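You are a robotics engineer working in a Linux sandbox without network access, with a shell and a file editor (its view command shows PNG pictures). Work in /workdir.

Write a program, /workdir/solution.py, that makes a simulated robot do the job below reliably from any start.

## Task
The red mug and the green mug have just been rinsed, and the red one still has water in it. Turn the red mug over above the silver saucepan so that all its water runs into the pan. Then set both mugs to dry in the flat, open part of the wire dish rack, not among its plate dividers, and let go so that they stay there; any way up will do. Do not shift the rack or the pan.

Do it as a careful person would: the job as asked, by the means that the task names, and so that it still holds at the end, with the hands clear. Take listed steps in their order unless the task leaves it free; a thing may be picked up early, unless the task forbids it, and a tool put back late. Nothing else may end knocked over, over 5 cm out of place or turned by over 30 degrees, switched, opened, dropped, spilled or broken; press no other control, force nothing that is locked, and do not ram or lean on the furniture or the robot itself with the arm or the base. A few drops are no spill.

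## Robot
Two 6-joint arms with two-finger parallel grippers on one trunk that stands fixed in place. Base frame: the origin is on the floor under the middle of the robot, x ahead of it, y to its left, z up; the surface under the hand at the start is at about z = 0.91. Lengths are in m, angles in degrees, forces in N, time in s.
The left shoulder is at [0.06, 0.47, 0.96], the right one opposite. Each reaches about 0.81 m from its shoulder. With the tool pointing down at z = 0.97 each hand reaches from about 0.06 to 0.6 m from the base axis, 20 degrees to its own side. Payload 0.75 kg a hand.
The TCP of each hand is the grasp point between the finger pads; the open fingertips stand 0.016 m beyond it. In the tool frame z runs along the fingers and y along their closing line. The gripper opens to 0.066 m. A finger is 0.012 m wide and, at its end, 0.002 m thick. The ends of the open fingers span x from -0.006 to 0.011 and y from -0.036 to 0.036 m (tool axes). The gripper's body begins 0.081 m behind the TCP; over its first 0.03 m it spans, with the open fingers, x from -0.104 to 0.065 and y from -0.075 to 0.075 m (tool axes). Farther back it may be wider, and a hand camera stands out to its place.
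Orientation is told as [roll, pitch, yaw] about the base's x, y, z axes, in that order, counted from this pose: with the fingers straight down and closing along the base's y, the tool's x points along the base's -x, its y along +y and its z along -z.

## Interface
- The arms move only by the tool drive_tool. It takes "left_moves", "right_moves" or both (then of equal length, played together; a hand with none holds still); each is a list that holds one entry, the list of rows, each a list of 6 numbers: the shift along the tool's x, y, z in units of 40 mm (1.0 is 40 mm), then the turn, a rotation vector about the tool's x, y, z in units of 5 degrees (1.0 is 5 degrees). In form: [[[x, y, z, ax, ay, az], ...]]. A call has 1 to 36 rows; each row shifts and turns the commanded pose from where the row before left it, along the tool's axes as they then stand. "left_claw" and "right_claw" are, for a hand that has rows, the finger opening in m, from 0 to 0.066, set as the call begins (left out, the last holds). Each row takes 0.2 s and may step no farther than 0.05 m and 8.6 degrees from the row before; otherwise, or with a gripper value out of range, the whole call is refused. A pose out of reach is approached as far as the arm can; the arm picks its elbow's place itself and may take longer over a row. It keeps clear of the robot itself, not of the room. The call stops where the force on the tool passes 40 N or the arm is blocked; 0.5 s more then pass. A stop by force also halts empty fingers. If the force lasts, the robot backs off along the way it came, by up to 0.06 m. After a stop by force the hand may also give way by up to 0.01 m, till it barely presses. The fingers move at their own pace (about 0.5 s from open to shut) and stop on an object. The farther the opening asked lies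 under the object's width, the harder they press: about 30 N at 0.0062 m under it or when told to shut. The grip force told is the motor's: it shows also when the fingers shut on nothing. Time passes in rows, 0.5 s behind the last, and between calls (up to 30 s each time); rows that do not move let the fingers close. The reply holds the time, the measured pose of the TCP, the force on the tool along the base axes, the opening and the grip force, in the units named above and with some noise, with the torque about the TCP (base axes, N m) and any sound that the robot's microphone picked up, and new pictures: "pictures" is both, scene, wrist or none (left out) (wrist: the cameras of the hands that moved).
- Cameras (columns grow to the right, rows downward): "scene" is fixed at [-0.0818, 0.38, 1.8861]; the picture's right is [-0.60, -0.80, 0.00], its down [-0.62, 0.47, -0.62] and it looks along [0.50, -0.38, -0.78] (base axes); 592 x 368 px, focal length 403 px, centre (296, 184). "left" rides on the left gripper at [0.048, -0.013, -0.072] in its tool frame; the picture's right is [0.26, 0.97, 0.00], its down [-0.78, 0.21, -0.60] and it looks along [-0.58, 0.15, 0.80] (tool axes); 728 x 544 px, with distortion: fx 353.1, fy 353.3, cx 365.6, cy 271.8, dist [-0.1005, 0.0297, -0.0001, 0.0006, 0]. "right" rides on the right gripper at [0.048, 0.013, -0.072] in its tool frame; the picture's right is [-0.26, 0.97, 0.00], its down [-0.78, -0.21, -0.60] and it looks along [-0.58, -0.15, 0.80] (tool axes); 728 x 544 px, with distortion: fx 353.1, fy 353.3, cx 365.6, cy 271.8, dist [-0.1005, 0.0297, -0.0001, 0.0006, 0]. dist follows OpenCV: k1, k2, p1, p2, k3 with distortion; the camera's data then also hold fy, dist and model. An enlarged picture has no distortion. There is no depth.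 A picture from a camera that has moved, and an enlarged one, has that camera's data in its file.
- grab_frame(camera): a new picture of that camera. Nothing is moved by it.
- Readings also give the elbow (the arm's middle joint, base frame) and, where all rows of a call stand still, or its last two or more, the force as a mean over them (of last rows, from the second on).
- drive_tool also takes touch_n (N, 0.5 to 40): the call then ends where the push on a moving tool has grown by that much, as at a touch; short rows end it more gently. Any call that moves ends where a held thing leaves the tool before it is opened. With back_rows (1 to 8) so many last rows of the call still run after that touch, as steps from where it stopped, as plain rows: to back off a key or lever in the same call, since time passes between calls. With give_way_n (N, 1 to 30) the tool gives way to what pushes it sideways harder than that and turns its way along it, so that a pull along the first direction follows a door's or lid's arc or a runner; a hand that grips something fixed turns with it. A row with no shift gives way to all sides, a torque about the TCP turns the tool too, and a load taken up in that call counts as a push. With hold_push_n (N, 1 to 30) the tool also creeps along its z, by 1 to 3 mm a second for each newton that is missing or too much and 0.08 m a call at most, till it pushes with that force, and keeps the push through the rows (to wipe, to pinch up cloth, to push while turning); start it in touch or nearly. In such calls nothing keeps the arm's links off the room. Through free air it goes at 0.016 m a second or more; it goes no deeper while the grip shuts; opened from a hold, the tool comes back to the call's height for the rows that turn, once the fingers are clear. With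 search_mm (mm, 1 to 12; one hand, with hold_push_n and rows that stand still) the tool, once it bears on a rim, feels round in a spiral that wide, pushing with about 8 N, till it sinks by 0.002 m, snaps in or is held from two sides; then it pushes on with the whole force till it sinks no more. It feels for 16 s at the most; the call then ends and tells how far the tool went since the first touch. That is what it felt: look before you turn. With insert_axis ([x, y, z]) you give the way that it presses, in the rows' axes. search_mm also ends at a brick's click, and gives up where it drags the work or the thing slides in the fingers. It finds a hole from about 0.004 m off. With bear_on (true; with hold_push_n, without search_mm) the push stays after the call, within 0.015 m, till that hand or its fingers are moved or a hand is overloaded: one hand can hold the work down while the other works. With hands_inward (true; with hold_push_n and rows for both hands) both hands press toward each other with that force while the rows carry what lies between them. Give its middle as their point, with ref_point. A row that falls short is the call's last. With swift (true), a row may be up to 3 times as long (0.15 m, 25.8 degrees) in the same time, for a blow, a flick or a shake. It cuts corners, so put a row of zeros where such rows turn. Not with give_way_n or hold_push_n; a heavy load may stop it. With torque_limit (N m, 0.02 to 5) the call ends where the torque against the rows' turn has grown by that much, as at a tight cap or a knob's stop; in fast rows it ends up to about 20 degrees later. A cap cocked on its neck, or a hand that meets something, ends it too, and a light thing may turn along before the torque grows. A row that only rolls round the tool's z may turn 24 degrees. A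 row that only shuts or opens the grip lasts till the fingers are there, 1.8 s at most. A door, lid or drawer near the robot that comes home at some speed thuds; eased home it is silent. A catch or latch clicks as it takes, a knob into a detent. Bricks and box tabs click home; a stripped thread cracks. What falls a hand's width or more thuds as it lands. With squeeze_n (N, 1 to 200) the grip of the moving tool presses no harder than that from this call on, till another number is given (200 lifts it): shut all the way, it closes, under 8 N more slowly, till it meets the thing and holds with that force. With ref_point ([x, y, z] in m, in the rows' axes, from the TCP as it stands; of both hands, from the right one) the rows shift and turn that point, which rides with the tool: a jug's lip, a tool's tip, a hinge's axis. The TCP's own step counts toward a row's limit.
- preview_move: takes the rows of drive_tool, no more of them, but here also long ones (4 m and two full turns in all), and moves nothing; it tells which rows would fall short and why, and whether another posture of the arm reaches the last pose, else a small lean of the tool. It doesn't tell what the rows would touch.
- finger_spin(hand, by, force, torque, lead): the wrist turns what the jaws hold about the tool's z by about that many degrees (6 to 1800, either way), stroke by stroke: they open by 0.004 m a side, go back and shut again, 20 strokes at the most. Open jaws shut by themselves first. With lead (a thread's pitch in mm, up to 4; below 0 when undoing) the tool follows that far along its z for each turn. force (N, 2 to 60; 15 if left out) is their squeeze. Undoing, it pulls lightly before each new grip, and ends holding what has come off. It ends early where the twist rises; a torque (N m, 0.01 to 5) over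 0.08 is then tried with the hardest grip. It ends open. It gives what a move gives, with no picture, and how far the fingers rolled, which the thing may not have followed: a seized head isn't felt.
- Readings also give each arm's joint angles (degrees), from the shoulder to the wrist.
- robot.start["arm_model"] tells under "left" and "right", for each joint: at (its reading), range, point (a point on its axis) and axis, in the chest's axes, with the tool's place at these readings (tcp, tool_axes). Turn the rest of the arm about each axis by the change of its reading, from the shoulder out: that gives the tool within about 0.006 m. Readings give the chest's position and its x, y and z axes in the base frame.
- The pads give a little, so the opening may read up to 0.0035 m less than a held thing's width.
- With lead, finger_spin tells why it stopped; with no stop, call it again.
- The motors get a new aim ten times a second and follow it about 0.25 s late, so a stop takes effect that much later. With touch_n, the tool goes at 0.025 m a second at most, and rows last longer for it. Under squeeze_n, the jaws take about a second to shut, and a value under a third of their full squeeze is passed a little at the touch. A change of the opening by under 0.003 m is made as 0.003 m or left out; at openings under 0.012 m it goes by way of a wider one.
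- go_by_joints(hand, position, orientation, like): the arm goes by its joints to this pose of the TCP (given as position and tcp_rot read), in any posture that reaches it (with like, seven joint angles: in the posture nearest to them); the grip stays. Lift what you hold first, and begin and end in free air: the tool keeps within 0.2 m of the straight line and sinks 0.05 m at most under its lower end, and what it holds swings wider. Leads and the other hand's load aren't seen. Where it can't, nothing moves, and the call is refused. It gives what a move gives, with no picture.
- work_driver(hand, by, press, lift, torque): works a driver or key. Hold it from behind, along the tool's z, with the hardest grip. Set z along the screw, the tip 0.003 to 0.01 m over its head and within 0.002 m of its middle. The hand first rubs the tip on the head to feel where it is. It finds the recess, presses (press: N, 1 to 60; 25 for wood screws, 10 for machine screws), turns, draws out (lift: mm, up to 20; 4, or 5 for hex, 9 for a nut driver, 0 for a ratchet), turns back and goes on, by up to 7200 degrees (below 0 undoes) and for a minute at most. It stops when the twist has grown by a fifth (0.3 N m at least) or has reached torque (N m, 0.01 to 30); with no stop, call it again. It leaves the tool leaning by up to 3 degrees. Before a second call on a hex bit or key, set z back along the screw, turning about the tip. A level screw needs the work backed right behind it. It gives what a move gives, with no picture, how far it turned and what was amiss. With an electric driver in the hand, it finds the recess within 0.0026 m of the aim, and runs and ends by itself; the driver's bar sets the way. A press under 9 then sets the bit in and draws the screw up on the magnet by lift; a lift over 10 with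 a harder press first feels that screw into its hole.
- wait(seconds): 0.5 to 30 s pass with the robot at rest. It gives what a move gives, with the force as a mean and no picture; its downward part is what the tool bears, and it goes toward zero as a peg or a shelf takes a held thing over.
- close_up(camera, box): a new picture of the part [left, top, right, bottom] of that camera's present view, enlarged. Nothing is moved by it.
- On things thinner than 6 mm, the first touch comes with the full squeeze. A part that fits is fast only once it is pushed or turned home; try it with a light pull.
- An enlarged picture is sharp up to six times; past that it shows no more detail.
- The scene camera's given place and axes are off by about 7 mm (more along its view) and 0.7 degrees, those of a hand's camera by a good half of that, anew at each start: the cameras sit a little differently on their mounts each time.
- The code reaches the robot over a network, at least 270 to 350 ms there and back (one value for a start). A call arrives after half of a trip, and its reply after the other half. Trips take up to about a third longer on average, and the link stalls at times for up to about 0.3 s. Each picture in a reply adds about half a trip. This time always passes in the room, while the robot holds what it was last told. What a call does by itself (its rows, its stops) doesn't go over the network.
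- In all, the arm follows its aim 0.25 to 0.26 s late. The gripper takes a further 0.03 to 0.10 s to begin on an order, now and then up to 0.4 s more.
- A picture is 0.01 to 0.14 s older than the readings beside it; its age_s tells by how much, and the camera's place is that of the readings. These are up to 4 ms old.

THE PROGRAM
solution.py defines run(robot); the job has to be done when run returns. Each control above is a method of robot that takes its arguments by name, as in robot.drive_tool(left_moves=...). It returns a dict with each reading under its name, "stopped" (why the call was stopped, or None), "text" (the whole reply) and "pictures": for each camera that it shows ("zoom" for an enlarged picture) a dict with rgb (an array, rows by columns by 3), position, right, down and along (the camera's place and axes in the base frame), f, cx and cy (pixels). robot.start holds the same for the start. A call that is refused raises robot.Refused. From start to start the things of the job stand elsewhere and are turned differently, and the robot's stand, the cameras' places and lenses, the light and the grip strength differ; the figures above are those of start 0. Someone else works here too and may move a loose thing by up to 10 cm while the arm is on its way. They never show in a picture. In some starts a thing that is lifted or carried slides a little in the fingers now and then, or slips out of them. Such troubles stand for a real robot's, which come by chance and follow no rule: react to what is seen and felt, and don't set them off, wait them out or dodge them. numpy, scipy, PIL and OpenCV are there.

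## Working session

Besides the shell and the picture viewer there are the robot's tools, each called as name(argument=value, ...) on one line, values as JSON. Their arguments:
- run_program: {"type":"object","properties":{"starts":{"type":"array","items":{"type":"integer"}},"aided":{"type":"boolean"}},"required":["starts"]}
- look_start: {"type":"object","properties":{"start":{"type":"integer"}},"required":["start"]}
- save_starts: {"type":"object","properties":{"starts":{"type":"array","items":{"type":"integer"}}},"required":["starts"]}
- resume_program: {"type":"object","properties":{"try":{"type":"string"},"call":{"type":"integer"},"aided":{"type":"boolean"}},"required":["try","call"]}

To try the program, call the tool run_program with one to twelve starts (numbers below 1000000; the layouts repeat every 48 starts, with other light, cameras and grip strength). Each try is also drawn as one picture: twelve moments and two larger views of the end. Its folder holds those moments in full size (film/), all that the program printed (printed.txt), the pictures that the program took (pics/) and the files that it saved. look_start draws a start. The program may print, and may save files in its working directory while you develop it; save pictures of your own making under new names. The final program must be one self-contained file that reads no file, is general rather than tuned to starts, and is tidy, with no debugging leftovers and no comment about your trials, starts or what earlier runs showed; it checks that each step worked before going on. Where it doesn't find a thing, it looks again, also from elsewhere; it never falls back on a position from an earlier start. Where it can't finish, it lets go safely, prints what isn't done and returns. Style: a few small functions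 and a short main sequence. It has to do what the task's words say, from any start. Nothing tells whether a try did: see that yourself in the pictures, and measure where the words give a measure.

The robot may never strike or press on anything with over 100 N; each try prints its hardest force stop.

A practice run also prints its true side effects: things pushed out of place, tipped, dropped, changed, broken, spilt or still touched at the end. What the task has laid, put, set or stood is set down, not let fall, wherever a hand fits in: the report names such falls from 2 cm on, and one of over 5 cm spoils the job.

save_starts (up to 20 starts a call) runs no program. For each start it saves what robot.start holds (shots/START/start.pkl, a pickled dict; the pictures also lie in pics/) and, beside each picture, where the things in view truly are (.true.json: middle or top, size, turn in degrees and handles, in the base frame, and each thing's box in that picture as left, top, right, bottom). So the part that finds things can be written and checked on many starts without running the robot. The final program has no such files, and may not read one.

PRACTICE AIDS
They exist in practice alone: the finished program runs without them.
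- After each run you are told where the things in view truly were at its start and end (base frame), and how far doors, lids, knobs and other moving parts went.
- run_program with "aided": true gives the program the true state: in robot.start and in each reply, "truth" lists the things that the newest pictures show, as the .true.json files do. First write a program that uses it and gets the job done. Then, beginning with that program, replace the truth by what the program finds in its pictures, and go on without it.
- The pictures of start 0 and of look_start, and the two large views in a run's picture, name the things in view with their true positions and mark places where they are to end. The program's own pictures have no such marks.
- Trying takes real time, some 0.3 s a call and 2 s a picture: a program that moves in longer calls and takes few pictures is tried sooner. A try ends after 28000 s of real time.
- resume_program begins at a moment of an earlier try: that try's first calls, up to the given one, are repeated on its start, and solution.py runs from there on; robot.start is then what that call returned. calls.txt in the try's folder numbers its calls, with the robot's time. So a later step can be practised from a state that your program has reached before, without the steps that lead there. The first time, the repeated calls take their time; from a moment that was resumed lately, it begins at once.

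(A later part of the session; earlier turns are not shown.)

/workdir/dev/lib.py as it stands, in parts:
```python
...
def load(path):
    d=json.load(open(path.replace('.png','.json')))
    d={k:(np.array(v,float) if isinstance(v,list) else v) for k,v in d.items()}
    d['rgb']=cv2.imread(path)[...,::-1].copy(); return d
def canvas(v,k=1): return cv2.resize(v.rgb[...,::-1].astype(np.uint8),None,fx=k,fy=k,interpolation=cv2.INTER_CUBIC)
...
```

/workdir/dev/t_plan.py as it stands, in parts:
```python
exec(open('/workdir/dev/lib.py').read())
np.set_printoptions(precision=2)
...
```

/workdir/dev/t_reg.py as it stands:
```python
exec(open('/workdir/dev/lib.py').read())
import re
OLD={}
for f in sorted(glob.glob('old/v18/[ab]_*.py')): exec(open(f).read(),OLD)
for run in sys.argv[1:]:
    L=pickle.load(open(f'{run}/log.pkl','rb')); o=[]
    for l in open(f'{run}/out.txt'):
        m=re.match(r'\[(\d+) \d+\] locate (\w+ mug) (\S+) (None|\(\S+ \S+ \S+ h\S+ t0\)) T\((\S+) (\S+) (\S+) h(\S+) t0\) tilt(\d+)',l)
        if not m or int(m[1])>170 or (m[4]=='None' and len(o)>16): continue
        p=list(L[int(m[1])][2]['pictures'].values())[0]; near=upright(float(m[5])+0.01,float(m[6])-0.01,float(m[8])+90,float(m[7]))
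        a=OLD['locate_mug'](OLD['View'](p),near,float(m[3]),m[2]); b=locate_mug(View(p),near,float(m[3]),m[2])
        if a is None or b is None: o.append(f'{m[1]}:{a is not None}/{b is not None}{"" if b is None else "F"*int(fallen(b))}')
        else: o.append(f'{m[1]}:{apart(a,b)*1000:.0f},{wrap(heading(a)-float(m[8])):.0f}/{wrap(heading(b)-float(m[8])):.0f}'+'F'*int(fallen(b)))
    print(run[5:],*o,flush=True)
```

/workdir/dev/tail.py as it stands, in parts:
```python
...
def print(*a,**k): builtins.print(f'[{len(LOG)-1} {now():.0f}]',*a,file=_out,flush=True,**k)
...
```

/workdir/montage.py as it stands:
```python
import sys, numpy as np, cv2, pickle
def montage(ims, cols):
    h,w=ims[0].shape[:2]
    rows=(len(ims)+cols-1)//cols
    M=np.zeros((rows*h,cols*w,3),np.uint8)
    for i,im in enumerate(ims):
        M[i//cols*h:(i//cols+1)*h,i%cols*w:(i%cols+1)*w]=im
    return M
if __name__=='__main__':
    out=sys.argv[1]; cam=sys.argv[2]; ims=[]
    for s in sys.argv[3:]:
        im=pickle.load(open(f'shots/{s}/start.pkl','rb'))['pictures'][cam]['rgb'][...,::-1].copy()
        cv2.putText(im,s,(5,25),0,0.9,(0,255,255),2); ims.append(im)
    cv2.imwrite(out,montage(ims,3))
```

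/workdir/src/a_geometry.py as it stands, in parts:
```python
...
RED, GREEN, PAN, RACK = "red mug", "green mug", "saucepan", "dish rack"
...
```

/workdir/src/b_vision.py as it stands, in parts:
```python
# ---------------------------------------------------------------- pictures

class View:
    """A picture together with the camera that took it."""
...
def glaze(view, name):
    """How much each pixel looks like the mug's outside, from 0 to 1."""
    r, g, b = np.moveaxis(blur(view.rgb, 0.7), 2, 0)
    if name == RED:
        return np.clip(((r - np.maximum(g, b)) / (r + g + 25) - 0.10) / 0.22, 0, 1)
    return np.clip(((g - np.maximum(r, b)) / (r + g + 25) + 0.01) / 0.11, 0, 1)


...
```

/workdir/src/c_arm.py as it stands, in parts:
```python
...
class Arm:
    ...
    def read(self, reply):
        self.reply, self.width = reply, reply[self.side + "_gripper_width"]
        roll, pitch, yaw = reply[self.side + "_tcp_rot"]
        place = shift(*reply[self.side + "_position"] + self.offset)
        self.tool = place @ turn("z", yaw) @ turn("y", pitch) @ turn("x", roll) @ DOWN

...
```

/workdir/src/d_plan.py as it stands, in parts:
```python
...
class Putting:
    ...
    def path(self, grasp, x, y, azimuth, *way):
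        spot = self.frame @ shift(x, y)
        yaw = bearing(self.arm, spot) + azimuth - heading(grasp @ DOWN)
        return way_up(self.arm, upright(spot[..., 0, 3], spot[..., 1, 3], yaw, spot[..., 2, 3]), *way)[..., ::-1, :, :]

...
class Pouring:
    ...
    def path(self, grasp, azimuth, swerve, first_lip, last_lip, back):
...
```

```bash
cd /workdir; timeout 570 python3 dev/t_reg.py runs/025_start1119 runs/025_start1121 runs/025_start1122 runs/025_start1124 | cut -c1-400 & timeout 570 python3 dev/t_lying.py | cut -c1-170 | tail -70; wait
```

```text
018_start10 138 zoom red mug 0.53 23 0.43 [0.39, 0.17] (array([-13.,   3.,  -1.]), 0, 90, 89) 1.4s
018_start10 145 left red mug 0.40 24 0.38 [0.47, 0.37] (array([  5., -18.,  -2.]), -5, 90, 89) 1.4s
018_start10 147 left red mug 0.72 24 0.62 [0.15, 0.1] (array([ 8., -1., -2.]), -4, 90, 89) 1.5s
018_start10 149 left red mug 0.54 23 0.38 [0.45, 0.31] (array([-6.,  0., -1.]), -6, 90, 89) 1.4s
018_start10 152 right red mug 0.16 24 0.16 [] None 1.2s
018_start10 154 right red mug 0.45 24 0.42 [0.34, 0.28] (array([-11.,  49.,   0.]), -1, 90, 89) 1.5s
019_start2 41 zoom green mug 0.47 24 0.41 [0.01, 0.02] (array([16.,  8., 27.]), -1, 90, 89) 1.6s
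019_start2 43 left green mug 0.56 25 0.56 [0.16, 0.21] (array([ 20., -12.,  -1.]), 1, 90, 89) 2.0s
019_start21 41 zoom green mug 0.67 23 0.49 [0.49, 0.2] (array([ 6., -3.,  1.]), 1, 90, 89) 1.3s
019_start21 43 left green mug 0.61 23 0.46 [0.5, 0.19] (array([-0.,  8.,  1.]), 6, 90, 89) 1.5s
019_start23 35 zoom green mug 0.62 24 0.45 [0.45, 0.16] (array([-9.,  5., -2.]), 1, 90, 89) 1.6s
019_start23 37 left green mug 0.66 23 0.56 [0.31, 0.17] (array([ 4., 17., -0.]), 2, 90, 89) 1.4s
019_start29 113 zoom red mug 0.61 23 0.41 [0.51, 0.4] (array([-8.,  4.,  0.]), 1, 90, 89) 1.3s
019_start29 116 left red mug 0.69 24 0.59 [0.2, 0.12] (array([ 1.,  5., -0.]), 2, 90, 89) 1.3s
019_start29 121 right red mug 0.09 22 0.02 [] None 1.4s
019_start7 49 zoom green mug 0.44 23 0.39 [0.44, 0.4] (array([-12.,  17., -10.]), 1, 90, 89) 1.4s
019_start7 52 left green mug 0.44 23 0.29 [0.44, 0.09] (array([ 13., -18.,   2.]), -1, 90, 89) 1.5s
020_start1041 131 zoom red mug 0.08 23 0.08 [] None 1.0s
020_start1041 134 left red mug 0.67 23 0.56 [0.02, 0.01] (array([ 6.,  7., -2.]), 2, 90, 89) 1.5s
021_start1041 3 zoom red mug 0.50 24 0.46 [0.21, 0.13] (array([-12.,  -8.,   0.]), 3, 90, 89) 1.4s
021_start1041 7 left red mug 0.68 23 0.58 [0.02, 0.01] (array([ 7.,  7., -1.]), 3, 90, 89) 1.6s
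021_start1041 9 left red mug 0.71 25 0.71 [0.14, 0.3] (array([ 6.,  3., -1.]), 2, 90, 89) 1.5s
021_start1041 12 left red mug 0.58 24 0.54 [0.18, 0.15] (array([ 8.,  4., -1.]), 1, 90, 89) 1.6s
022_start1041 3 zoom red mug 0.08 23 0.07 [] None 1.1s
022_start1041 8 left red mug 0.66 23 0.56 [0.02, 0.01] (array([ 7.,  7., -1.]), 3, 90, 89) 1.5s
022_start1041 10 left red mug 0.67 23 0.58 [0.34, 0.16] (array([ 1.,  2., -1.]), 0, 90, 89) 1.6s
022_start1041 12 left red mug 0.61 23 0.50 [0.32, 0.23] (array([ 3.,  2., -1.]), 0, 90, 89) 1.7s
023_start1041 3 zoom red mug 0.09 24 0.09 [] None 1.4s
023_start1041 8 left red mug 0.68 23 0.58 [0.02, 0.01] (array([ 7.,  8., -1.]), 3, 90, 89) 1.9s
023_start1041 11 left red mug 0.63 23 0.58 [0.39, 0.1] (array([ 1.,  1., -1.]), 0, 90, 89) 1.5s
023_start1041 13 left red mug 0.63 23 0.59 [0.32, 0.23] (array([ 3.,  2., -1.]), 0, 90, 89) 1.8s
023_start1041 24 zoom red mug 0.15 24 0.15 [] None 1.1s
023_start1041 27 left red mug 0.78 24 0.74 [0.01, 0.01] (array([ 4.,  8., -2.]), 0, 90, 89) 1.5s
023_start1041 30 left red mug 0.62 23 0.41 [0.1, 0.01] (array([ 2., 10., -0.]), -1, 90, 89) 1.5s
023_start1041 34 left red mug 0.12 23 0.12 [] None 1.3s
024_start23 2 zoom green mug 0.64 23 0.44 [0.43, 0.22] (array([-9.,  4., -1.]), 2, 90, 89) 1.5s
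024_start23 4 left green mug 0.65 23 0.57 [0.3, 0.17] (array([ 4., 17., -0.]), 2, 90, 89) 1.4s
024_start23 6 left green mug 0.70 24 0.56 [0.4, 0.09] (array([ 3., 14.,  0.]), 1, 90, 89) 1.8s
024_start23 8 left green mug 0.71 25 0.71 [0.35, 0.13] (array([ 3., 11.,  0.]), 1, 90, 89) 1.7s
024_start23 22 zoom green mug 0.65 23 0.43 [0.31, 0.04] (array([-10.,   3.,  -1.]), 0, 90, 89) 1.6s
024_start23 24 left green mug 0.60 24 0.53 [0.02, 0.01] (array([ 3., 12., -2.]), 0, 90, 89) 1.5s
024_start23 31 left green mug 0.20 24 0.20 [] None 1.3s
024_start23 34 left green mug 0.24 23 0.20 [] None 1.4s
024_start23 39 left green mug 0.20 23 0.18 [] None 1.4s
024_start23 47 zoom green mug 0.56 23 0.43 [0.24, 0.15] (array([-9.,  5.,  4.]), 3, 52, 52) 1.4s
024_start23 49 zoom green mug 0.14 23 0.11 [] None 1.3s
024_start23 52 left green mug 0.19 0 0.10 [] None 1.2s
025_start1119 8:4,-0/-2 10:False/False 11:False/False 12:False/False 13:False/False 15:1,91/90 25:4,-1/-0 27:0,-4/-4 42:False/False 58:False/False 71:0,-1/-1 72:False/False 74:False/False 75:False/False 76:False/False 77:False/False 79:1,90/90 81:0,-0/-0 101:6,-1/-1 114:7,0/-0 115:0,-1/-1 118:0,79/90 126:5,0/-0 127:0,0/0 129:0,-7/-7 149:7,-2/0 156:4,0/-0
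025_start1121 8:10,3/1 10:2,-0/-1 19:3,1/1 21:0,-4/-4 41:1,-0/-1 57:0,-0/0 71:8,2/3 72:1,-0/0 74:0,3/2 82:1,13/14 84:0,1/2 102:False/False 115:1,90/90 116:0,4/4 119:0,-1/-0 139:1,90/90 152:2,0/-0 154:0,0/0 155:1,90/90
025_start1122 8:0,2/2 10:0,2/2 19:1,1/2 22:1,-2/-2 38:0,3/3 46:1,2/3 62:0,3/3 75:1,0/-0 76:0,2/2 78:0,3/2 86:0,2/2 88:0,3/4 105:0,1/1 121:24,-1/0 122:3,1/-0 125:0,4/4 142:0,-1/-1 158:0,1/1 160:0,1/1 161:25,-1/0
025_start1124 8:21,-0/-0 10:0,1/1 19:3,-0/0 22:8,3/2 42:37,1/-0 57:3,108/106 71:0,-3/-3 72:20,-0/1 74:0,1/-0 92:14,-2/-3 105:0,38/38 106:0,-3/-3 109:0,-2/-2 128:0,39/39 143:7,40/40 145:4,40/41 146:11,38/38
```

run_program(starts=[1200,1201,1202,1203,1204,1205,1206,1207,1208,1209,1210,1211], aided=true)

```text
start 1200: the program ran to its end; ended at 481 s after 182 calls; force stops 0; side effects: none; picture: runs/031_start1200/film.png
truly, at the start (base frame, m): mug middle [0.363, 0.128, 0.957], turned 138.0 degrees; saucepan middle [0.415, -0.15, 0.977], turned -179.0 degrees; dish rack top [0.537, 0.2, 0.934], turned -90.0 degrees; mug middle [0.322, 0.291, 0.957], turned -169.0 degrees; mug middle [0.56, -0.51, 0.957], turned -120.0 degrees; tumbler middle [0.55, -0.375, 0.956], turned -90.0 degrees; mug middle [0.38, -0.768, 0.957], turned -90.0 degrees; teapot lid middle [0.6, -0.724, 1.039], turned -90.0 degrees; teapot middle [0.6, -0.72, 0.969], turned -90.0 degrees; measuring jug middle [0.71, -0.46, 0.982], turned -110.0 degrees
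truly, at the end (base frame, m): mug middle [0.545, 0.161, 0.981], turned -139.0 degrees; saucepan middle [0.415, -0.15, 0.977], turned -179.0 degrees; dish rack top [0.537, 0.2, 0.934], turned -90.0 degrees; mug middle [0.555, 0.294, 0.981], turned -76.0 degrees; mug middle [0.38, -0.768, 0.957], turned -90.0 degrees

start 1201: the program ran to its end; ended at 425 s after 160 calls; force stops 0; side effects: none; picture: runs/031_start1201/film.png
truly, at the start (base frame, m): mug middle [0.338, -0.032, 0.957], turned -171.0 degrees; saucepan middle [0.508, -0.257, 0.977], turned -178.0 degrees; dish rack top [0.557, 0.083, 0.934], turned -91.0 degrees; mug middle [0.369, 0.147, 0.957], turned 128.0 degrees; tumbler middle [0.6, -0.475, 0.956], turned -90.0 degrees; mug middle [0.61, -0.61, 0.957], turned -120.0 degrees
truly, at the end (base frame, m): mug middle [0.554, 0.053, 0.981], turned -106.0 degrees; saucepan middle [0.508, -0.257, 0.977], turned -178.0 degrees; dish rack top [0.557, 0.083, 0.934], turned -91.0 degrees; mug middle [0.564, 0.192, 0.981], turned -157.0 degrees; mug middle [0.43, -0.868, 0.957], turned -90.0 degrees

start 1202: the program ran to its end; ended at 434 s after 166 calls; force stops 0; side effects: none; picture: runs/031_start1202/film.png
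truly, at the start (base frame, m): mug middle [0.419, 0.01, 0.957], turned 171.0 degrees; saucepan middle [0.734, -0.233, 0.977], turned 16.0 degrees; dish rack top [0.637, 0.15, 0.934], turned -90.0 degrees; mug middle [0.41, 0.17, 0.957], turned -134.0 degrees; tumbler middle [0.65, -0.425, 0.956], turned -90.0 degrees; mug middle [0.66, -0.56, 0.957], turned -120.0 degrees; mug middle [0.48, -0.818, 0.957], turned -90.0 degrees
truly, at the end (base frame, m): mug middle [0.649, 0.094, 0.981], turned -91.0 degrees; saucepan middle [0.734, -0.233, 0.977], turned 16.0 degrees; dish rack top [0.637, 0.15, 0.934], turned -90.0 degrees; mug middle [0.634, 0.234, 0.981], turned -74.0 degrees
truly, parts that move: crockery cupboard drawer slides from 0 (shut) to 487 (open) mm: 0 at the start, 0 to 0 on the way, 0 at the end

start 1203: the program ran to its end; ended at 295 s after 113 calls; force stops 0; side effects: none; picture: runs/031_start1203/film.png
truly, at the start (base frame, m): mug middle [0.323, -0.019, 0.957], turned 17.0 degrees; saucepan middle [0.458, -0.267, 0.977], turned -178.0 degrees; dish rack top [0.533, 0.056, 0.934], turned -84.0 degrees; mug middle [0.348, 0.27, 0.957], turned -173.0 degrees; tumbler middle [0.55, -0.425, 0.956], turned -90.0 degrees; mug middle [0.56, -0.56, 0.957], turned -120.0 degrees; mug middle [0.38, -0.818, 0.957], turned -90.0 degrees; teapot lid middle [0.6, -0.774, 1.039], turned -90.0 degrees
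truly, at the end (base frame, m): mug middle [0.555, -0.052, 0.981], turned -17.0 degrees; saucepan middle [0.458, -0.267, 0.977], turned -179.0 degrees; mug middle [0.534, 0.146, 0.981], turned -88.0 degrees; mug middle [0.38, -0.818, 0.957], turned -90.0 degrees
truly, parts that move: kettle switch turns from 0 (shut) to 14 (open) degrees: 0 at the start, 0 to 0 on the way, 0 at the end

start 1204: the program ran to its end; ended at 379 s after 145 calls; force stops 0; side effects: none; picture: runs/031_start1204/film.png
truly, at the start (base frame, m): mug middle [0.373, 0.019, 0.957], turned 33.0 degrees; saucepan middle [0.695, -0.169, 0.977], turned 1.0 degrees; dish rack top [0.733, 0.274, 0.934], turned 87.0 degrees; mug middle [0.403, 0.313, 0.957], turned 101.0 degrees; mug middle [0.43, -0.718, 0.957], turned -90.0 degrees; mug middle [0.61, -0.46, 0.957], turned -120.0 degrees; tumbler middle [0.6, -0.325, 0.956], turned -90.0 degrees; teapot lid middle [0.65, -0.674, 1.039], turned -90.0 degrees; dish rack middle [0.65, 0.278, 0.973], turned 87.0 degrees; teapot middle [0.65, -0.67, 0.969], turned -90.0 degrees; crockery cupboard drawer middle [0.54, -0.495, 0.785], slid to 0.0 (shut 0.0, open 0.487)
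truly, at the end (base frame, m): mug middle [0.733, 0.28, 0.981], turned 41.0 degrees; saucepan middle [0.695, -0.169, 0.977], turned 1.0 degrees; mug middle [0.73, 0.415, 0.981], turned 19.0 degrees; mug middle [0.43, -0.718, 0.957], turned -90.0 degrees
truly, parts that move: crockery cupboard drawer slides from 0 (shut) to 487 (open) mm: 0 at the start, 0 to 0 on the way, 0 at the end; kettle switch turns from 0 (shut) to 14 (open) degrees: 0 at the start, 0 to 0 on the way, 0 at the end; kettle lid turns from 0 (shut) to 82 (open) degrees: -0 at the start, -0 to -0 on the way, -0 at the end; soap dispenser pump slides from 0 (shut) to 13 (open) mm: -0 at the start, -0 to -0 on the way, -0 at the end

start 1205: the program ran to its end; ended at 387 s after 146 calls; force stops 0; side effects: none; picture: runs/031_start1205/film.png
truly, at the start (base frame, m): mug middle [0.322, -0.036, 0.957], turned 44.0 degrees; saucepan middle [0.656, -0.142, 0.977], turned 8.0 degrees; dish rack top [0.537, 0.2, 0.934], turned -90.0 degrees; mug middle [0.366, 0.124, 0.957], turned -173.0 degrees; mug middle [0.56, -0.51, 0.957], turned -120.0 degrees; tumbler middle [0.55, -0.375, 0.956], turned -90.0 degrees; mug middle [0.38, -0.768, 0.957], turned -90.0 degrees; teapot lid middle [0.6, -0.724, 1.039], turned -90.0 degrees; teapot middle [0.6, -0.72, 0.969], turned -90.0 degrees
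truly, at the end (base frame, m): mug middle [0.547, 0.178, 0.981], turned -28.0 degrees; saucepan middle [0.656, -0.142, 0.977], turned 8.0 degrees; mug middle [0.546, 0.299, 0.981], turned -116.0 degrees; mug middle [0.38, -0.768, 0.957], turned -90.0 degrees
truly, parts that move: kettle switch turns from 0 (shut) to 14 (open) degrees: 0 at the start, 0 to 0 on the way, 0 at the end; kettle lid turns from 0 (shut) to 82 (open) degrees: -0 at the start, -0 to -0 on the way, -0 at the end

start 1206: the program ran to its end; ended at 421 s after 157 calls; force stops 0; side effects: none; picture: runs/031_start1206/film.png
truly, at the start (base frame, m): mug middle [0.409, -0.1, 0.957], turned 17.0 degrees; saucepan middle [0.68, -0.286, 0.977], turned -14.0 degrees; dish rack top [0.622, 0.132, 0.934], turned -87.0 degrees; mug middle [0.436, 0.254, 0.957], turned 153.0 degrees; tumbler middle [0.65, -0.475, 0.956], turned -90.0 degrees; mug middle [0.66, -0.61, 0.957], turned -120.0 degrees
truly, at the end (base frame, m): mug middle [0.632, 0.106, 0.981], turned 40.0 degrees; saucepan middle [0.68, -0.286, 0.977], turned -14.0 degrees; mug middle [0.626, 0.219, 0.981], turned -110.0 degrees
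truly, parts that move: crockery cupboard drawer slides from 0 (shut) to 487 (open) mm: 0 at the start, 0 to 0 on the way, 0 at the end; dishwasher program dial turns from 0 (shut) to 240 (open) degrees: 0 at the start, 0 to 0 on the way, 0 at the end

start 1207: the program ran to its end; ended at 422 s after 165 calls; force stops 0; side effects: none; picture: runs/031_start1207/film.png
truly, at the start (base frame, m): mug middle [0.366, -0.016, 0.957], turned -113.0 degrees; saucepan middle [0.61, -0.215, 0.977], turned -4.0 degrees; dish rack top [0.587, 0.15, 0.934], turned -90.0 degrees; mug middle [0.446, 0.146, 0.957], turned 83.0 degrees; tumbler middle [0.6, -0.425, 0.956], turned -90.0 degrees; mug middle [0.61, -0.56, 0.957], turned -120.0 degrees; mug middle [0.43, -0.818, 0.957], turned -90.0 degrees
truly, at the end (base frame, m): mug middle [0.578, 0.121, 0.981], turned -99.0 degrees; saucepan middle [0.61, -0.215, 0.977], turned -4.0 degrees; mug middle [0.589, 0.283, 0.981], turned 127.0 degrees; mug middle [0.43, -0.818, 0.957], turned -90.0 degrees

start 1208: the program ran to its end; ended at 612 s after 182 calls; force stops 0; side effects: none; picture: runs/031_start1208/film.png
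truly, at the start (base frame, m): mug middle [0.367, 0.05, 0.957], turned -104.0 degrees; saucepan middle [0.742, -0.18, 0.977], turned -5.0 degrees; dish rack top [0.738, 0.2, 0.934], turned 95.0 degrees; mug middle [0.392, 0.27, 0.957], turned 121.0 degrees; tumbler middle [0.6, -0.425, 0.956], turned -90.0 degrees; mug middle [0.61, -0.56, 0.957], turned -120.0 degrees; mug middle [0.43, -0.818, 0.957], turned -90.0 degrees
truly, at the end (base frame, m): mug middle [0.405, 0.024, 0.957], turned -147.0 degrees; saucepan middle [0.742, -0.18, 0.977], turned -5.0 degrees; dish rack top [0.738, 0.2, 0.934], turned 95.0 degrees; mug middle [0.728, 0.328, 0.981], turned 32.0 degrees; mug middle [0.43, -0.818, 0.957], turned -90.0 degrees
truly, parts that move: crockery cupboard drawer slides from 0 (shut) to 487 (open) mm: 0 at the start, 0 to 0 on the way, 0 at the end; spray bottle trigger turns from 0 (shut) to 20 (open) degrees: -0 at the start, -0 to -0 on the way, -0 at the end; kettle switch turns from 0 (shut) to 14 (open) degrees: 0 at the start, 0 to 0 on the way, 0 at the end; soap dispenser pump slides from 0 (shut) to 13 (open) mm: -0 at the start, -0 to -0 on the way, -0 at the end

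start 1209: the program ran to its end; ended at 403 s after 150 calls; force stops 0; side effects: none; picture: runs/031_start1209/film.png
truly, at the start (base frame, m): mug middle [0.382, 0.001, 0.957], turned -166.0 degrees; saucepan middle [0.547, -0.223, 0.977], turned -2.0 degrees; dish rack top [0.587, 0.2, 0.934], turned -90.0 degrees; mug middle [0.408, 0.319, 0.957], turned 79.0 degrees; mug middle [0.43, -0.768, 0.957], turned -90.0 degrees; mug middle [0.61, -0.51, 0.957], turned -120.0 degrees; tumbler middle [0.6, -0.375, 0.956], turned -90.0 degrees; teapot lid middle [0.65, -0.724, 1.039], turned -90.0 degrees; crockery cupboard drawer middle [0.54, -0.545, 0.785], slid to 0.0 (shut 0.0, open 0.487)
truly, at the end (base frame, m): mug middle [0.583, 0.186, 0.981], turned -116.0 degrees; saucepan middle [0.547, -0.223, 0.977], turned -2.0 degrees; mug middle [0.596, 0.346, 0.981], turned 36.0 degrees; mug middle [0.43, -0.768, 0.957], turned -90.0 degrees
truly, parts that move: crockery cupboard drawer slides from 0 (shut) to 487 (open) mm: 0 at the start, 0 to 0 on the way, 0 at the end

start 1210: the program ran to its end; ended at 583 s after 238 calls; force stops 0; side effects: none; picture: runs/031_start1210/film.png
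truly, at the start (base frame, m): mug middle [0.531, 0.031, 0.957], turned 12.0 degrees; saucepan middle [0.762, -0.174, 0.977], turned -9.0 degrees; dish rack top [0.737, 0.2, 0.934], turned -90.0 degrees; mug middle [0.564, 0.176, 0.957], turned 4.0 degrees; mug middle [0.58, -0.768, 0.957], turned -90.0 degrees
truly, at the end (base frame, m): mug middle [0.738, 0.21, 0.981], turned 19.0 degrees; saucepan middle [0.762, -0.174, 0.977], turned -9.0 degrees; dish rack top [0.737, 0.2, 0.934], turned -90.0 degrees; mug middle [0.739, 0.342, 0.981], turned 60.0 degrees
truly, parts that move: dishwasher program dial turns from 0 (shut) to 240 (open) degrees: 0 at the start, 0 to 0 on the way, 0 at the end; crockery cupboard drawer slides from 0 (shut) to 487 (open) mm: 0 at the start, 0 to 0 on the way, 0 at the end

start 1211: the program ran to its end; ended at 410 s after 160 calls; force stops 0; side effects: none; picture: runs/031_start1211/film.png
truly, at the start (base frame, m): mug middle [0.361, -0.095, 0.957], turned -118.0 degrees; saucepan middle [0.757, -0.237, 0.977], turned 6.0 degrees; dish rack top [0.562, 0.103, 0.934], turned -83.0 degrees; mug middle [0.367, 0.071, 0.957], turned -151.0 degrees; tumbler middle [0.6, -0.475, 0.956], turned -90.0 degrees; mug middle [0.61, -0.61, 0.957], turned -120.0 degrees
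truly, at the end (base frame, m): mug middle [0.57, 0.042, 0.981], turned -114.0 degrees; saucepan middle [0.757, -0.237, 0.977], turned 6.0 degrees; dish rack top [0.562, 0.103, 0.934], turned -83.0 degrees; mug middle [0.556, 0.18, 0.981], turned -79.0 degrees; mug middle [0.43, -0.868, 0.957], turned -90.0 degrees
```

```bash
cd /workdir; grep -h -c Setback runs/031_*/out.txt | xargs; grep -E "Setback|Not done|SOUND|STOP" runs/031_*/out.txt | cut -c1-200 | head -60; cut -c1-230 runs/031_start1208/out.txt | sed -n 1,200p | tail -120
```

```text
2 1 1 0 0 0 1 1 14 1 2 1
runs/031_start1200/out.txt:[53 142] Setback: the mug slid to the fingertips and was put back
runs/031_start1200/out.txt:[141 378] Setback: the red mug has been moved
runs/031_start1201/out.txt:[117 318] Setback: the red mug has been moved
runs/031_start1202/out.txt:[90 253] STOP stopped in row 12 (left hand): the held thing left the tool; the commanded pose is now the measured one []
runs/031_start1202/out.txt:[90 253] Setback: the mug is not in the fingers
runs/031_start1206/out.txt:[80 235] Setback: the green mug has been moved
runs/031_start1207/out.txt:[32 109] STOP stopped in row 12 (right hand): the held thing left the tool; the commanded pose is now the measured one []
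runs/031_start1207/out.txt:[32 109] Setback: the mug is not in the fingers
runs/031_start1208/out.txt:[76 227] Setback: the green mug is not where it was
runs/031_start1208/out.txt:[80 244] Setback: the green mug is not where it was
runs/031_start1208/out.txt:[84 262] Setback: the green mug is not where it was
runs/031_start1208/out.txt:[88 279] Setback: the green mug is not where it was
runs/031_start1208/out.txt:[92 297] Setback: the green mug is not where it was
runs/031_start1208/out.txt:[132 405] Setback: the red mug is not where it was
runs/031_start1208/out.txt:[138 429] Setback: the red mug is not where it was
runs/031_start1208/out.txt:[144 453] Setback: the red mug is not where it was
runs/031_start1208/out.txt:[150 478] Setback: the red mug is not where it was
runs/031_start1208/out.txt:[156 502] Setback: the red mug is not where it was
runs/031_start1208/out.txt:[162 526] Setback: the red mug is not where it was
runs/031_start1208/out.txt:[168 551] Setback: the red mug is not where it was
runs/031_start1208/out.txt:[174 575] Setback: the red mug is not where it was
runs/031_start1208/out.txt:[180 600] Setback: the red mug is not where it was
runs/031_start1208/out.txt:[182 612] Not done: stand both mugs in the flat part of the rack
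runs/031_start1209/out.txt:[77 232] Setback: the green mug has been moved
runs/031_start1210/out.txt:[59 166] Setback: pouring needs another grasp
runs/031_start1210/out.txt:[194 478] Setback: a mug is not yet in the flat part of the rack
runs/031_start1211/out.txt:[83 233] Setback: the green mug has been moved
[4 11] locate dish rack 0.07 (0.657 0.201 0.910 h96 t0) T(0.655 0.193 0.910 h95 t0) m=(1006, 1050) rack=0.8
[6 11] locate saucepan 0.07 (0.664 -0.162 0.910 h-5 t0) T(0.660 -0.173 0.910 h-5 t0) pan=0.73 at=[ 0.664 -0.162]
[8 11] locate red mug 0.07 (0.375 0.074 0.910 h-103 t0) T(0.372 0.068 0.909 h-104 t0) tilt0 m=(95, 178)
[10 11] locate green mug 0.07 (0.404 0.262 0.910 h122 t0) T(0.402 0.254 0.909 h121 t0) tilt0 m=(168, 187)
[13 35] align left [-4.  7.  3.] m=(683, 853) rack=0.6
[18 62] align right [ 4.  6. -3.] m=(724, 922) rack=0.57
[21 78] locate red mug 0.11 (0.375 0.074 0.910 h-103 t0) T(0.372 0.068 0.909 h-104 t0) tilt0 m=(94, 178)
[24 91] locate red mug 0.12 (0.373 0.080 0.910 h-107 t0) T(0.372 0.068 0.909 h-104 t0) tilt0 m=(85, 168)
[24 91] plan [ 1.2  2.3  1.6  2.5  2.   1.6  2.7  3.3 10.8] [ 11.63  -0.46  35.     0.    15.6  103.11  25.91 140.38  44.72   0.12] 1.39
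[24 91] == pick_up right
[27 102]   confirm [-2.9  4.1  6.1] (0.369 0.082 0.916 h-107 t3) m=(87, 164)
[29 105]   confirm [ 0.2 -0.6 -0.4] (0.369 0.082 0.916 h-107 t3) m=(85, 145)
[32 108]   confirm [ 0.8 -0.6 -0.6] (0.370 0.082 0.915 h-107 t4) m=(75, 145)
[39 122]   grasp slid 14.3 tip(lean 35 t 7.7 r -36.0 z 74.0) tip(lean 29 t 6.9 r -38.7 z 65.5) w 0.0065 (0.366 0.090 1.073 h-105 t23) T(0.360 0.064 1.055 h-104 t0) tilt19 m=(68, 135)
[39 122] plan [1.1 2.4 1.8 2.1] [115.21   6.8  150.    51.77   0.14] 1.23
[42 131] locate dish rack 0.11 (0.657 0.201 0.910 h96 t0) T(0.655 0.193 0.910 h95 t0) m=(1002, 1049) rack=0.8
[43 131] locate saucepan 0.11 (0.666 -0.164 0.910 h-4 t0) T(0.660 -0.173 0.910 h-5 t0) pan=0.77 at=[ 0.666 -0.164]
[44 131] locate green mug 0.11 (0.404 0.262 0.910 h122 t0) T(0.402 0.254 0.909 h121 t0) tilt0 m=(171, 187)
[45 131]   grasp slid 5.2 tip(lean 29 t 6.9 r -38.7 z 65.5) tip(lean 31 t 8.2 r -39.1 z 68.2) w 0.0065 (0.570 -0.256 1.066 h175 t2) T(0.566 -0.267 1.067 h175 t0) tilt4 m=(70, 144)
[45 131] == pour right
[52 161]   grasp slid 4.7 tip(lean 31 t 8.2 r -39.1 z 68.2) tip(lean 29 t 6.9 r -36.5 z 67.7) w 0.0061 (0.693 -0.174 1.272 h-155 t142) T[0.643, -0.167, 1.252] yaw-156.0 tilt147 mine [ 0.652 -0.167  1.243] axis 151 m=(63, 137)
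[55 172] plan [ 0.4  0.  -2.9  2.9] [-0.12  0.02 12.83  0.02 11.86 22.22] 2.13
[55 172] plan [4.7 3.2 1.5 2.7] [  0.42   0.05 -22.83   0.     0.    16.57] 0.10
[58 180] locate dish rack 0.11 (0.657 0.201 0.910 h96 t0) T(0.655 0.193 0.910 h95 t0) m=(1000, 1050) rack=0.79
[59 180] locate saucepan 0.11 None T(0.660 -0.173 0.910 h-5 t0) pan=0.52 at=[ 0.666 -0.164]
[60 180] locate green mug 0.11 (0.404 0.262 0.910 h122 t0) T(0.402 0.254 0.909 h121 t0) tilt0 m=(173, 185)
[61 180]   grasp slid 4.1 tip(lean 29 t 6.9 r -36.5 z 67.7) tip(lean 27 t 7.4 r -39.5 z 67.0) w 0.0061 (0.425 0.051 1.073 h-146 t17) T(0.413 0.030 1.060 h-146 t0) tilt13 m=(65, 133)
[61 180] == put_down right
[68 198]   lowered [ 3.2 -0.7  2.3] [ 3.1 -2.1  6.4] [9.9, 12.6, 15.1] (0.426 0.048 0.913 h-146 t1)
[73 216] locate red mug 0.11 (0.424 0.041 0.910 h-149 t0) T(0.421 0.034 0.909 h-147 t0) tilt0 m=(114, 177)
[74 216] locate green mug 0.11 (0.404 0.262 0.910 h122 t0) T(0.402 0.254 0.909 h121 t0) tilt0 m=(169, 186)
[76 227] locate green mug 0.12 None T(0.402 0.254 0.909 h121 t0) tilt0 m=(41, 166)
[76 227] Setback: the green mug is not where it was
[78 235] locate green mug 0.11 (0.404 0.262 0.910 h122 t0) T(0.402 0.254 0.909 h121 t0) tilt0 m=(172, 187)
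[80 244] locate green mug 0.12 None T(0.402 0.254 0.909 h121 t0) tilt0 m=(40, 167)
[80 244] Setback: the green mug is not where it was
[82 253] locate green mug 0.11 (0.404 0.262 0.910 h122 t0) T(0.402 0.254 0.909 h121 t0) tilt0 m=(173, 187)
[84 262] locate green mug 0.12 None T(0.402 0.254 0.909 h121 t0) tilt0 m=(41, 165)
[84 262] Setback: the green mug is not where it was
[86 270] locate green mug 0.11 (0.404 0.262 0.910 h122 t0) T(0.402 0.254 0.909 h121 t0) tilt0 m=(170, 186)
[88 279] locate green mug 0.12 None T(0.402 0.254 0.909 h121 t0) tilt0 m=(40, 168)
[88 279] Setback: the green mug is not where it was
[90 288] locate green mug 0.11 (0.404 0.262 0.910 h122 t0) T(0.402 0.254 0.909 h121 t0) tilt0 m=(170, 187)
[92 297] locate green mug 0.12 None T(0.402 0.254 0.909 h121 t0) tilt0 m=(40, 161)
[92 297] Setback: the green mug is not where it was
[94 305] locate green mug 0.11 (0.404 0.262 0.910 h122 t0) T(0.402 0.254 0.909 h121 t0) tilt0 m=(170, 187)
[96 314] locate green mug 0.12 (0.406 0.268 0.910 h116 t0) T(0.402 0.254 0.909 h121 t0) tilt0 m=(42, 167)
[96 314] plan [1.8 1.5 1.2 2.7 8.2 1.6 2.6 2.1 4.9] [80.22 -0.86 33.26  0.    0.    0.12  0.   -5.8   0.    7.67 21.53] 0.86
[96 314] == pick_up left
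[98 327]   confirm [-6.5  6.1  4.7] (0.395 0.271 0.915 h114 t2) m=(65, 184)
[100 330]   confirm [-0.5  0.4 -1. ] (0.395 0.271 0.914 h116 t2) m=(50, 151)
[102 332]   confirm [ 0.8  1.8 -2.2] (0.397 0.273 0.911 h116 t1) m=(42, 149)
[109 346]   grasp slid 8.3 tip(lean 33 t 7.3 r -36.0 z 73.3) tip(lean 31 t 6.9 r -42.4 z 69.1) w 0.0076 (0.390 0.281 1.073 h116 t3) T(0.392 0.264 1.071 h118 t0) tilt1 m=(51, 156)
[109 346] plan [1.6 1.1 1.2 2.7] [  0.12   0.   -10.3    0.     8.    21.56] 0.75
[113 357] locate dish rack 0.11 (0.657 0.201 0.910 h96 t0) T(0.655 0.193 0.910 h95 t0) m=(897, 1050) rack=0.65
[114 357] locate saucepan 0.11 (0.666 -0.164 0.910 h-4 t0) T(0.660 -0.173 0.910 h-5 t0) pan=0.73 at=[ 0.666 -0.164]
[115 357] locate red mug 0.11 (0.424 0.041 0.910 h-149 t0) T(0.421 0.034 0.909 h-147 t0) tilt0 m=(114, 177)
[116 357]   grasp slid 2.3 tip(lean 31 t 6.9 r -42.4 z 69.1) tip(lean 31 t 6.3 r -41.6 z 70.9) w 0.0076 (0.723 0.330 1.078 h46 t21) T(0.701 0.325 1.075 h49 t0) tilt21 m=(56, 159)
[116 357] == put_down left
[123 374]   lowered [ 0.9 -1.5 -1.4] [ 0.6 -4.6  4.5] [16.7, -5.1, 14.1] (0.725 0.329 0.938 h46 t9)
[128 390] locate green mug 0.11 (0.714 0.328 0.934 h31 t0) T(0.712 0.318 0.933 h32 t0) tilt0 m=(126, 194)
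[129 390] locate red mug 0.11 (0.424 0.041 0.910 h-149 t0) T(0.421 0.034 0.909 h-147 t0) tilt0 m=(118, 177)
[132 405] locate red mug 0.12 None T(0.421 0.034 0.909 h-147 t0) tilt0 m=(12, 168)
[132 405] Setback: the red mug is not where it was
[135 417] locate red mug 0.11 (0.424 0.041 0.910 h-148 t0) T(0.421 0.034 0.909 h-147 t0) tilt0 m=(118, 177)
[138 429] locate red mug 0.12 None T(0.421 0.034 0.909 h-147 t0) tilt0 m=(14, 223)
[138 429] Setback: the red mug is not where it was
[141 441] locate red mug 0.11 (0.424 0.041 0.910 h-148 t0) T(0.421 0.034 0.909 h-147 t0) tilt0 m=(116, 178)
[144 453] locate red mug 0.12 None T(0.421 0.034 0.909 h-147 t0) tilt0 m=(13, 167)
[144 453] Setback: the red mug is not where it was
[147 466] locate red mug 0.11 (0.424 0.041 0.910 h-148 t0) T(0.421 0.034 0.909 h-147 t0) tilt0 m=(116, 177)
[150 478] locate red mug 0.12 None T(0.421 0.034 0.909 h-147 t0) tilt0 m=(13, 168)
[150 478] Setback: the red mug is not where it was
[153 490] locate red mug 0.11 (0.424 0.041 0.910 h-148 t0) T(0.421 0.034 0.909 h-147 t0) tilt0 m=(117, 178)
[156 502] locate red mug 0.12 None T(0.421 0.034 0.909 h-147 t0) tilt0 m=(13, 168)
[156 502] Setback: the red mug is not where it was
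[159 514] locate red mug 0.11 (0.424 0.041 0.910 h-148 t0) T(0.421 0.034 0.909 h-147 t0) tilt0 m=(118, 177)
[162 526] locate red mug 0.12 None T(0.421 0.034 0.909 h-147 t0) tilt0 m=(13, 167)
[162 526] Setback: the red mug is not where it was
[165 538] locate red mug 0.11 (0.424 0.041 0.910 h-148 t0) T(0.421 0.034 0.909 h-147 t0) tilt0 m=(116, 177)
[168 551] locate red mug 0.12 None T(0.421 0.034 0.909 h-147 t0) tilt0 m=(12, 167)
[168 551] Setback: the red mug is not where it was
[171 563] locate red mug 0.11 (0.424 0.041 0.910 h-148 t0) T(0.421 0.034 0.909 h-147 t0) tilt0 m=(117, 177)
[174 575] locate red mug 0.12 None T(0.421 0.034 0.909 h-147 t0) tilt0 m=(13, 168)
[174 575] Setback: the red mug is not where it was
[177 587] locate red mug 0.11 (0.424 0.041 0.910 h-148 t0) T(0.421 0.034 0.909 h-147 t0) tilt0 m=(117, 177)
[180 600] locate red mug 0.12 None T(0.421 0.034 0.909 h-147 t0) tilt0 m=(14, 168)
[180 600] Setback: the red mug is not where it was
[182 612] Not done: stand both mugs in the flat part of the rack
[182 612] END cpu 95
```

```bash
cd /workdir; cat > /tmp/v.py <<'EOF'
exec(open('/workdir/dev/lib.py').read())
L=pickle.load(open('runs/031_start1208/log.pkl','rb'))
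rows=[]
for i,name in ((76,GREEN),(132,RED),(24,RED)):
    p=list(L[i][2]['pictures'].values())[0]; v=View(p)
    g=glaze(v,name)
    rows.append(np.hstack([canvas(v),np.repeat((g*255).astype(np.uint8)[...,None],3,2)]))
    print(i,v.rgb.reshape(-1,3).mean(0))
cv2.imwrite('v/g.png',cv2.resize(np.vstack(rows),None,fx=0.8,fy=0.8,interpolation=cv2.INTER_AREA))
EOF
python3 /tmp/v.py
```

```text
76 [ 59.852 106.688 129.739]
132 [ 58.51  100.51  121.729]
24 [91.325 78.267 64.885]
```

View /workdir/v/g.png

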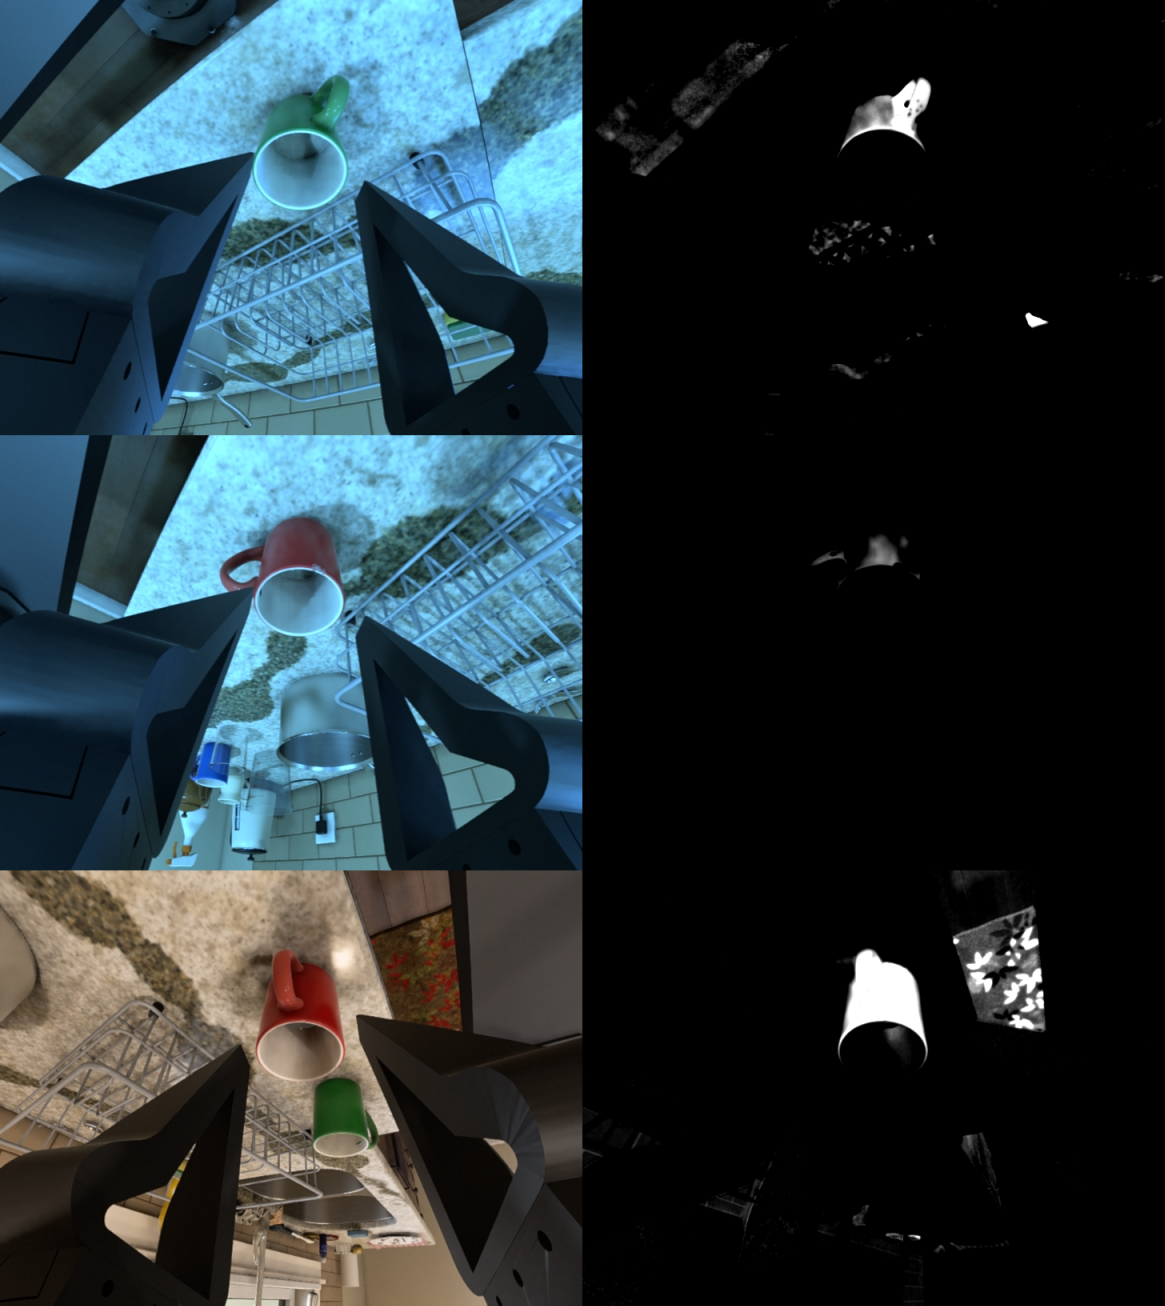

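```bash
cd /workdir; cat > /tmp/v.py <<'EOF'
exec(open('/workdir/dev/lib.py').read())
import os
L=pickle.load(open('runs/031_start1208/log.pkl','rb'))
for i,(n,k,r) in enumerate(L[:135]):
    for c,p in (r.get('pictures') or {}).items():
        if c=='left': m=p['rgb'].reshape(-1,3).mean(0); print(i,c,m.round(),(m/m[1]).round(2))
rows=[]
for f in sorted(glob.glob('shots/*/pics/000_scene.png')):
    s=f.split('/')[1]; o=[]
    for c in ('scene','left','right'):
        m=cv2.imread(f.replace('scene',c))[...,::-1].reshape(-1,3).mean(0); o+=[m[0]/m[1],m[2]/m[1]]
    rows.append([int(s),*o])
for d in sorted(glob.glob('runs/0[23]*_start1???')):
    if not os.path.exists(d+'/log.pkl') or d[5:8] not in ('020','025','031'): continue
    P=pickle.load(open(d+'/log.pkl','rb'))[0][2]['pictures']; o=[]
    for c in ('scene','left','right'):
        m=P[c]['rgb'].reshape(-1,3).mean(0); o+=[m[0]/m[1],m[2]/m[1]]
    rows.append([int(d[-4:]),*o])
R=np.array(rows); print(len(R)); print(np.percentile(R[:,1:],[0,2,10,50,90,98,100],axis=0).round(2))
for j in (1,3,5):
    k=np.argsort(R[:,j]/R[:,j+1]); print(j,[(int(R[i,0]),round(R[i,j],2),round(R[i,j+1],2)) for i in list(k[:4])+list(k[-4:])])
EOF
python3 /tmp/v.py | sed 's/np.float64//g'
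```

```text
0 left [ 57. 100. 116.] [0.57 1.   1.17]
13 left [ 59. 104. 125.] [0.57 1.   1.2 ]
76 left [ 60. 107. 130.] [0.56 1.   1.22]
80 left [ 61. 108. 131.] [0.56 1.   1.21]
84 left [ 64. 113. 135.] [0.56 1.   1.19]
88 left [ 62. 110. 132.] [0.56 1.   1.21]
92 left [ 62. 111. 133.] [0.56 1.   1.2 ]
96 left [ 62. 111. 133.] [0.56 1.   1.2 ]
98 left [ 56. 101. 125.] [0.55 1.   1.23]
100 left [ 61. 112. 135.] [0.54 1.   1.21]
102 left [ 54. 104. 124.] [0.52 1.   1.19]
109 left [ 54. 108. 119.] [0.5  1.   1.11]
116 left [48. 92. 97.] [0.52 1.   1.06]
132 left [ 59. 101. 122.] [0.58 1.   1.21]
136
[[1.   0.76 0.57 0.72 0.95 0.73]
 [1.04 0.77 1.03 0.73 1.03 0.77]
 [1.06 0.79 1.06 0.75 1.07 0.8 ]
 [1.12 0.83 1.13 0.8  1.12 0.83]
 [1.16 0.87 1.19 0.85 1.17 0.87]
 [1.2  0.9  1.24 0.88 1.21 0.9 ]
 [1.23 0.91 1.28 1.17 1.34 0.92]]
1 [(1201, (1.0), (0.88)), (0, (1.06), (0.91)), (66, (1.07), (0.91)), (69, (1.05), (0.9)), (80, (1.15), (0.76)), (60, (1.2), (0.78)), (26, (1.22), (0.79)), (61, (1.23), (0.78))]
3 [(1208, (0.57), (1.17)), (67, (0.95), (0.92)), (30, (1.02), (0.88)), (1013, (1.03), (0.87)), (64, (1.2), (0.73)), (80, (1.19), (0.72)), (1114, (1.24), (0.74)), (70, (1.28), (0.72))]
5 [(34, (0.95), (0.91)), (67, (1.01), (0.91)), (6, (1.04), (0.89)), (66, (1.08), (0.92)), (16, (1.21), (0.79)), (8, (1.22), (0.77)), (1201, (1.24), (0.74)), (96, (1.34), (0.73))]
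```

save_starts(starts=[2000,2001,2002,2003,2004,2005,2006,2007,2008,2009,2010,2011,2012,2013,2014,2015,2016,2017,2018,2019])

```text
shots/2000: start.pkl, pics/000_scene.true.json, pics/000_right.true.json, pics/000_left.true.json
shots/2001: start.pkl, pics/000_scene.true.json, pics/000_right.true.json, pics/000_left.true.json
shots/2002: start.pkl, pics/000_scene.true.json, pics/000_right.true.json, pics/000_left.true.json
shots/2003: start.pkl, pics/000_scene.true.json, pics/000_right.true.json, pics/000_left.true.json
shots/2004: start.pkl, pics/000_scene.true.json, pics/000_right.true.json, pics/000_left.true.json
shots/2005: start.pkl, pics/000_scene.true.json, pics/000_right.true.json, pics/000_left.true.json
shots/2006: start.pkl, pics/000_scene.true.json, pics/000_right.true.json, pics/000_left.true.json
shots/2007: start.pkl, pics/000_scene.true.json, pics/000_right.true.json, pics/000_left.true.json
shots/2008: start.pkl, pics/000_scene.true.json, pics/000_right.true.json, pics/000_left.true.json
shots/2009: start.pkl, pics/000_scene.true.json, pics/000_right.true.json, pics/000_left.true.json
shots/2010: start.pkl, pics/000_scene.true.json, pics/000_right.true.json, pics/000_left.true.json
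shots/2011: start.pkl, pics/000_scene.true.json, pics/000_right.true.json, pics/000_left.true.json
shots/2012: start.pkl, pics/000_scene.true.json, pics/000_right.true.json, pics/000_left.true.json
shots/2013: start.pkl, pics/000_scene.true.json, pics/000_right.true.json, pics/000_left.true.json
shots/2014: start.pkl, pics/000_scene.true.json, pics/000_right.true.json, pics/000_left.true.json
shots/2015: start.pkl, pics/000_scene.true.json, pics/000_right.true.json, pics/000_left.true.json
shots/2016: start.pkl, pics/000_scene.true.json, pics/000_right.true.json, pics/000_left.true.json
shots/2017: start.pkl, pics/000_scene.true.json, pics/000_right.true.json, pics/000_left.true.json
shots/2018: start.pkl, pics/000_scene.true.json, pics/000_right.true.json, pics/000_left.true.json
shots/2019: start.pkl, pics/000_scene.true.json, pics/000_right.true.json, pics/000_left.true.json
```

```bash
df -h /workdir | tail -1; du -sh /workdir/shots /workdir/runs
```

```text
/dev/vda        252G   11G   71G  14% /
530M	/workdir/shots
7.7G	/workdir/runs
```

save_starts(starts=[2020,2021,2022,2023,2024,2025,2026,2027,2028,2029,2030,2031,2032,2033,2034,2035,2036,2037,2038,2039])

```text
shots/2020: start.pkl, pics/000_scene.true.json, pics/000_right.true.json, pics/000_left.true.json
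shots/2021: start.pkl, pics/000_scene.true.json, pics/000_right.true.json, pics/000_left.true.json
shots/2022: start.pkl, pics/000_scene.true.json, pics/000_right.true.json, pics/000_left.true.json
shots/2023: start.pkl, pics/000_scene.true.json, pics/000_right.true.json, pics/000_left.true.json
shots/2024: start.pkl, pics/000_scene.true.json, pics/000_right.true.json, pics/000_left.true.json
shots/2025: start.pkl, pics/000_scene.true.json, pics/000_right.true.json, pics/000_left.true.json
shots/2026: start.pkl, pics/000_scene.true.json, pics/000_right.true.json, pics/000_left.true.json
shots/2027: start.pkl, pics/000_scene.true.json, pics/000_right.true.json, pics/000_left.true.json
shots/2028: start.pkl, pics/000_scene.true.json, pics/000_right.true.json, pics/000_left.true.json
shots/2029: start.pkl, pics/000_scene.true.json, pics/000_right.true.json, pics/000_left.true.json
shots/2030: start.pkl, pics/000_scene.true.json, pics/000_right.true.json, pics/000_left.true.json
shots/2031: start.pkl, pics/000_scene.true.json, pics/000_right.true.json, pics/000_left.true.json
shots/2032: start.pkl, pics/000_scene.true.json, pics/000_right.true.json, pics/000_left.true.json
shots/2033: start.pkl, pics/000_scene.true.json, pics/000_right.true.json, pics/000_left.true.json
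shots/2034: start.pkl, pics/000_scene.true.json, pics/000_right.true.json, pics/000_left.true.json
shots/2035: start.pkl, pics/000_scene.true.json, pics/000_right.true.json, pics/000_left.true.json
shots/2036: start.pkl, pics/000_scene.true.json, pics/000_right.true.json, pics/000_left.true.json
shots/2037: start.pkl, pics/000_scene.true.json, pics/000_right.true.json, pics/000_left.true.json
shots/2038: start.pkl, pics/000_scene.true.json, pics/000_right.true.json, pics/000_left.true.json
shots/2039: start.pkl, pics/000_scene.true.json, pics/000_right.true.json, pics/000_left.true.json
```

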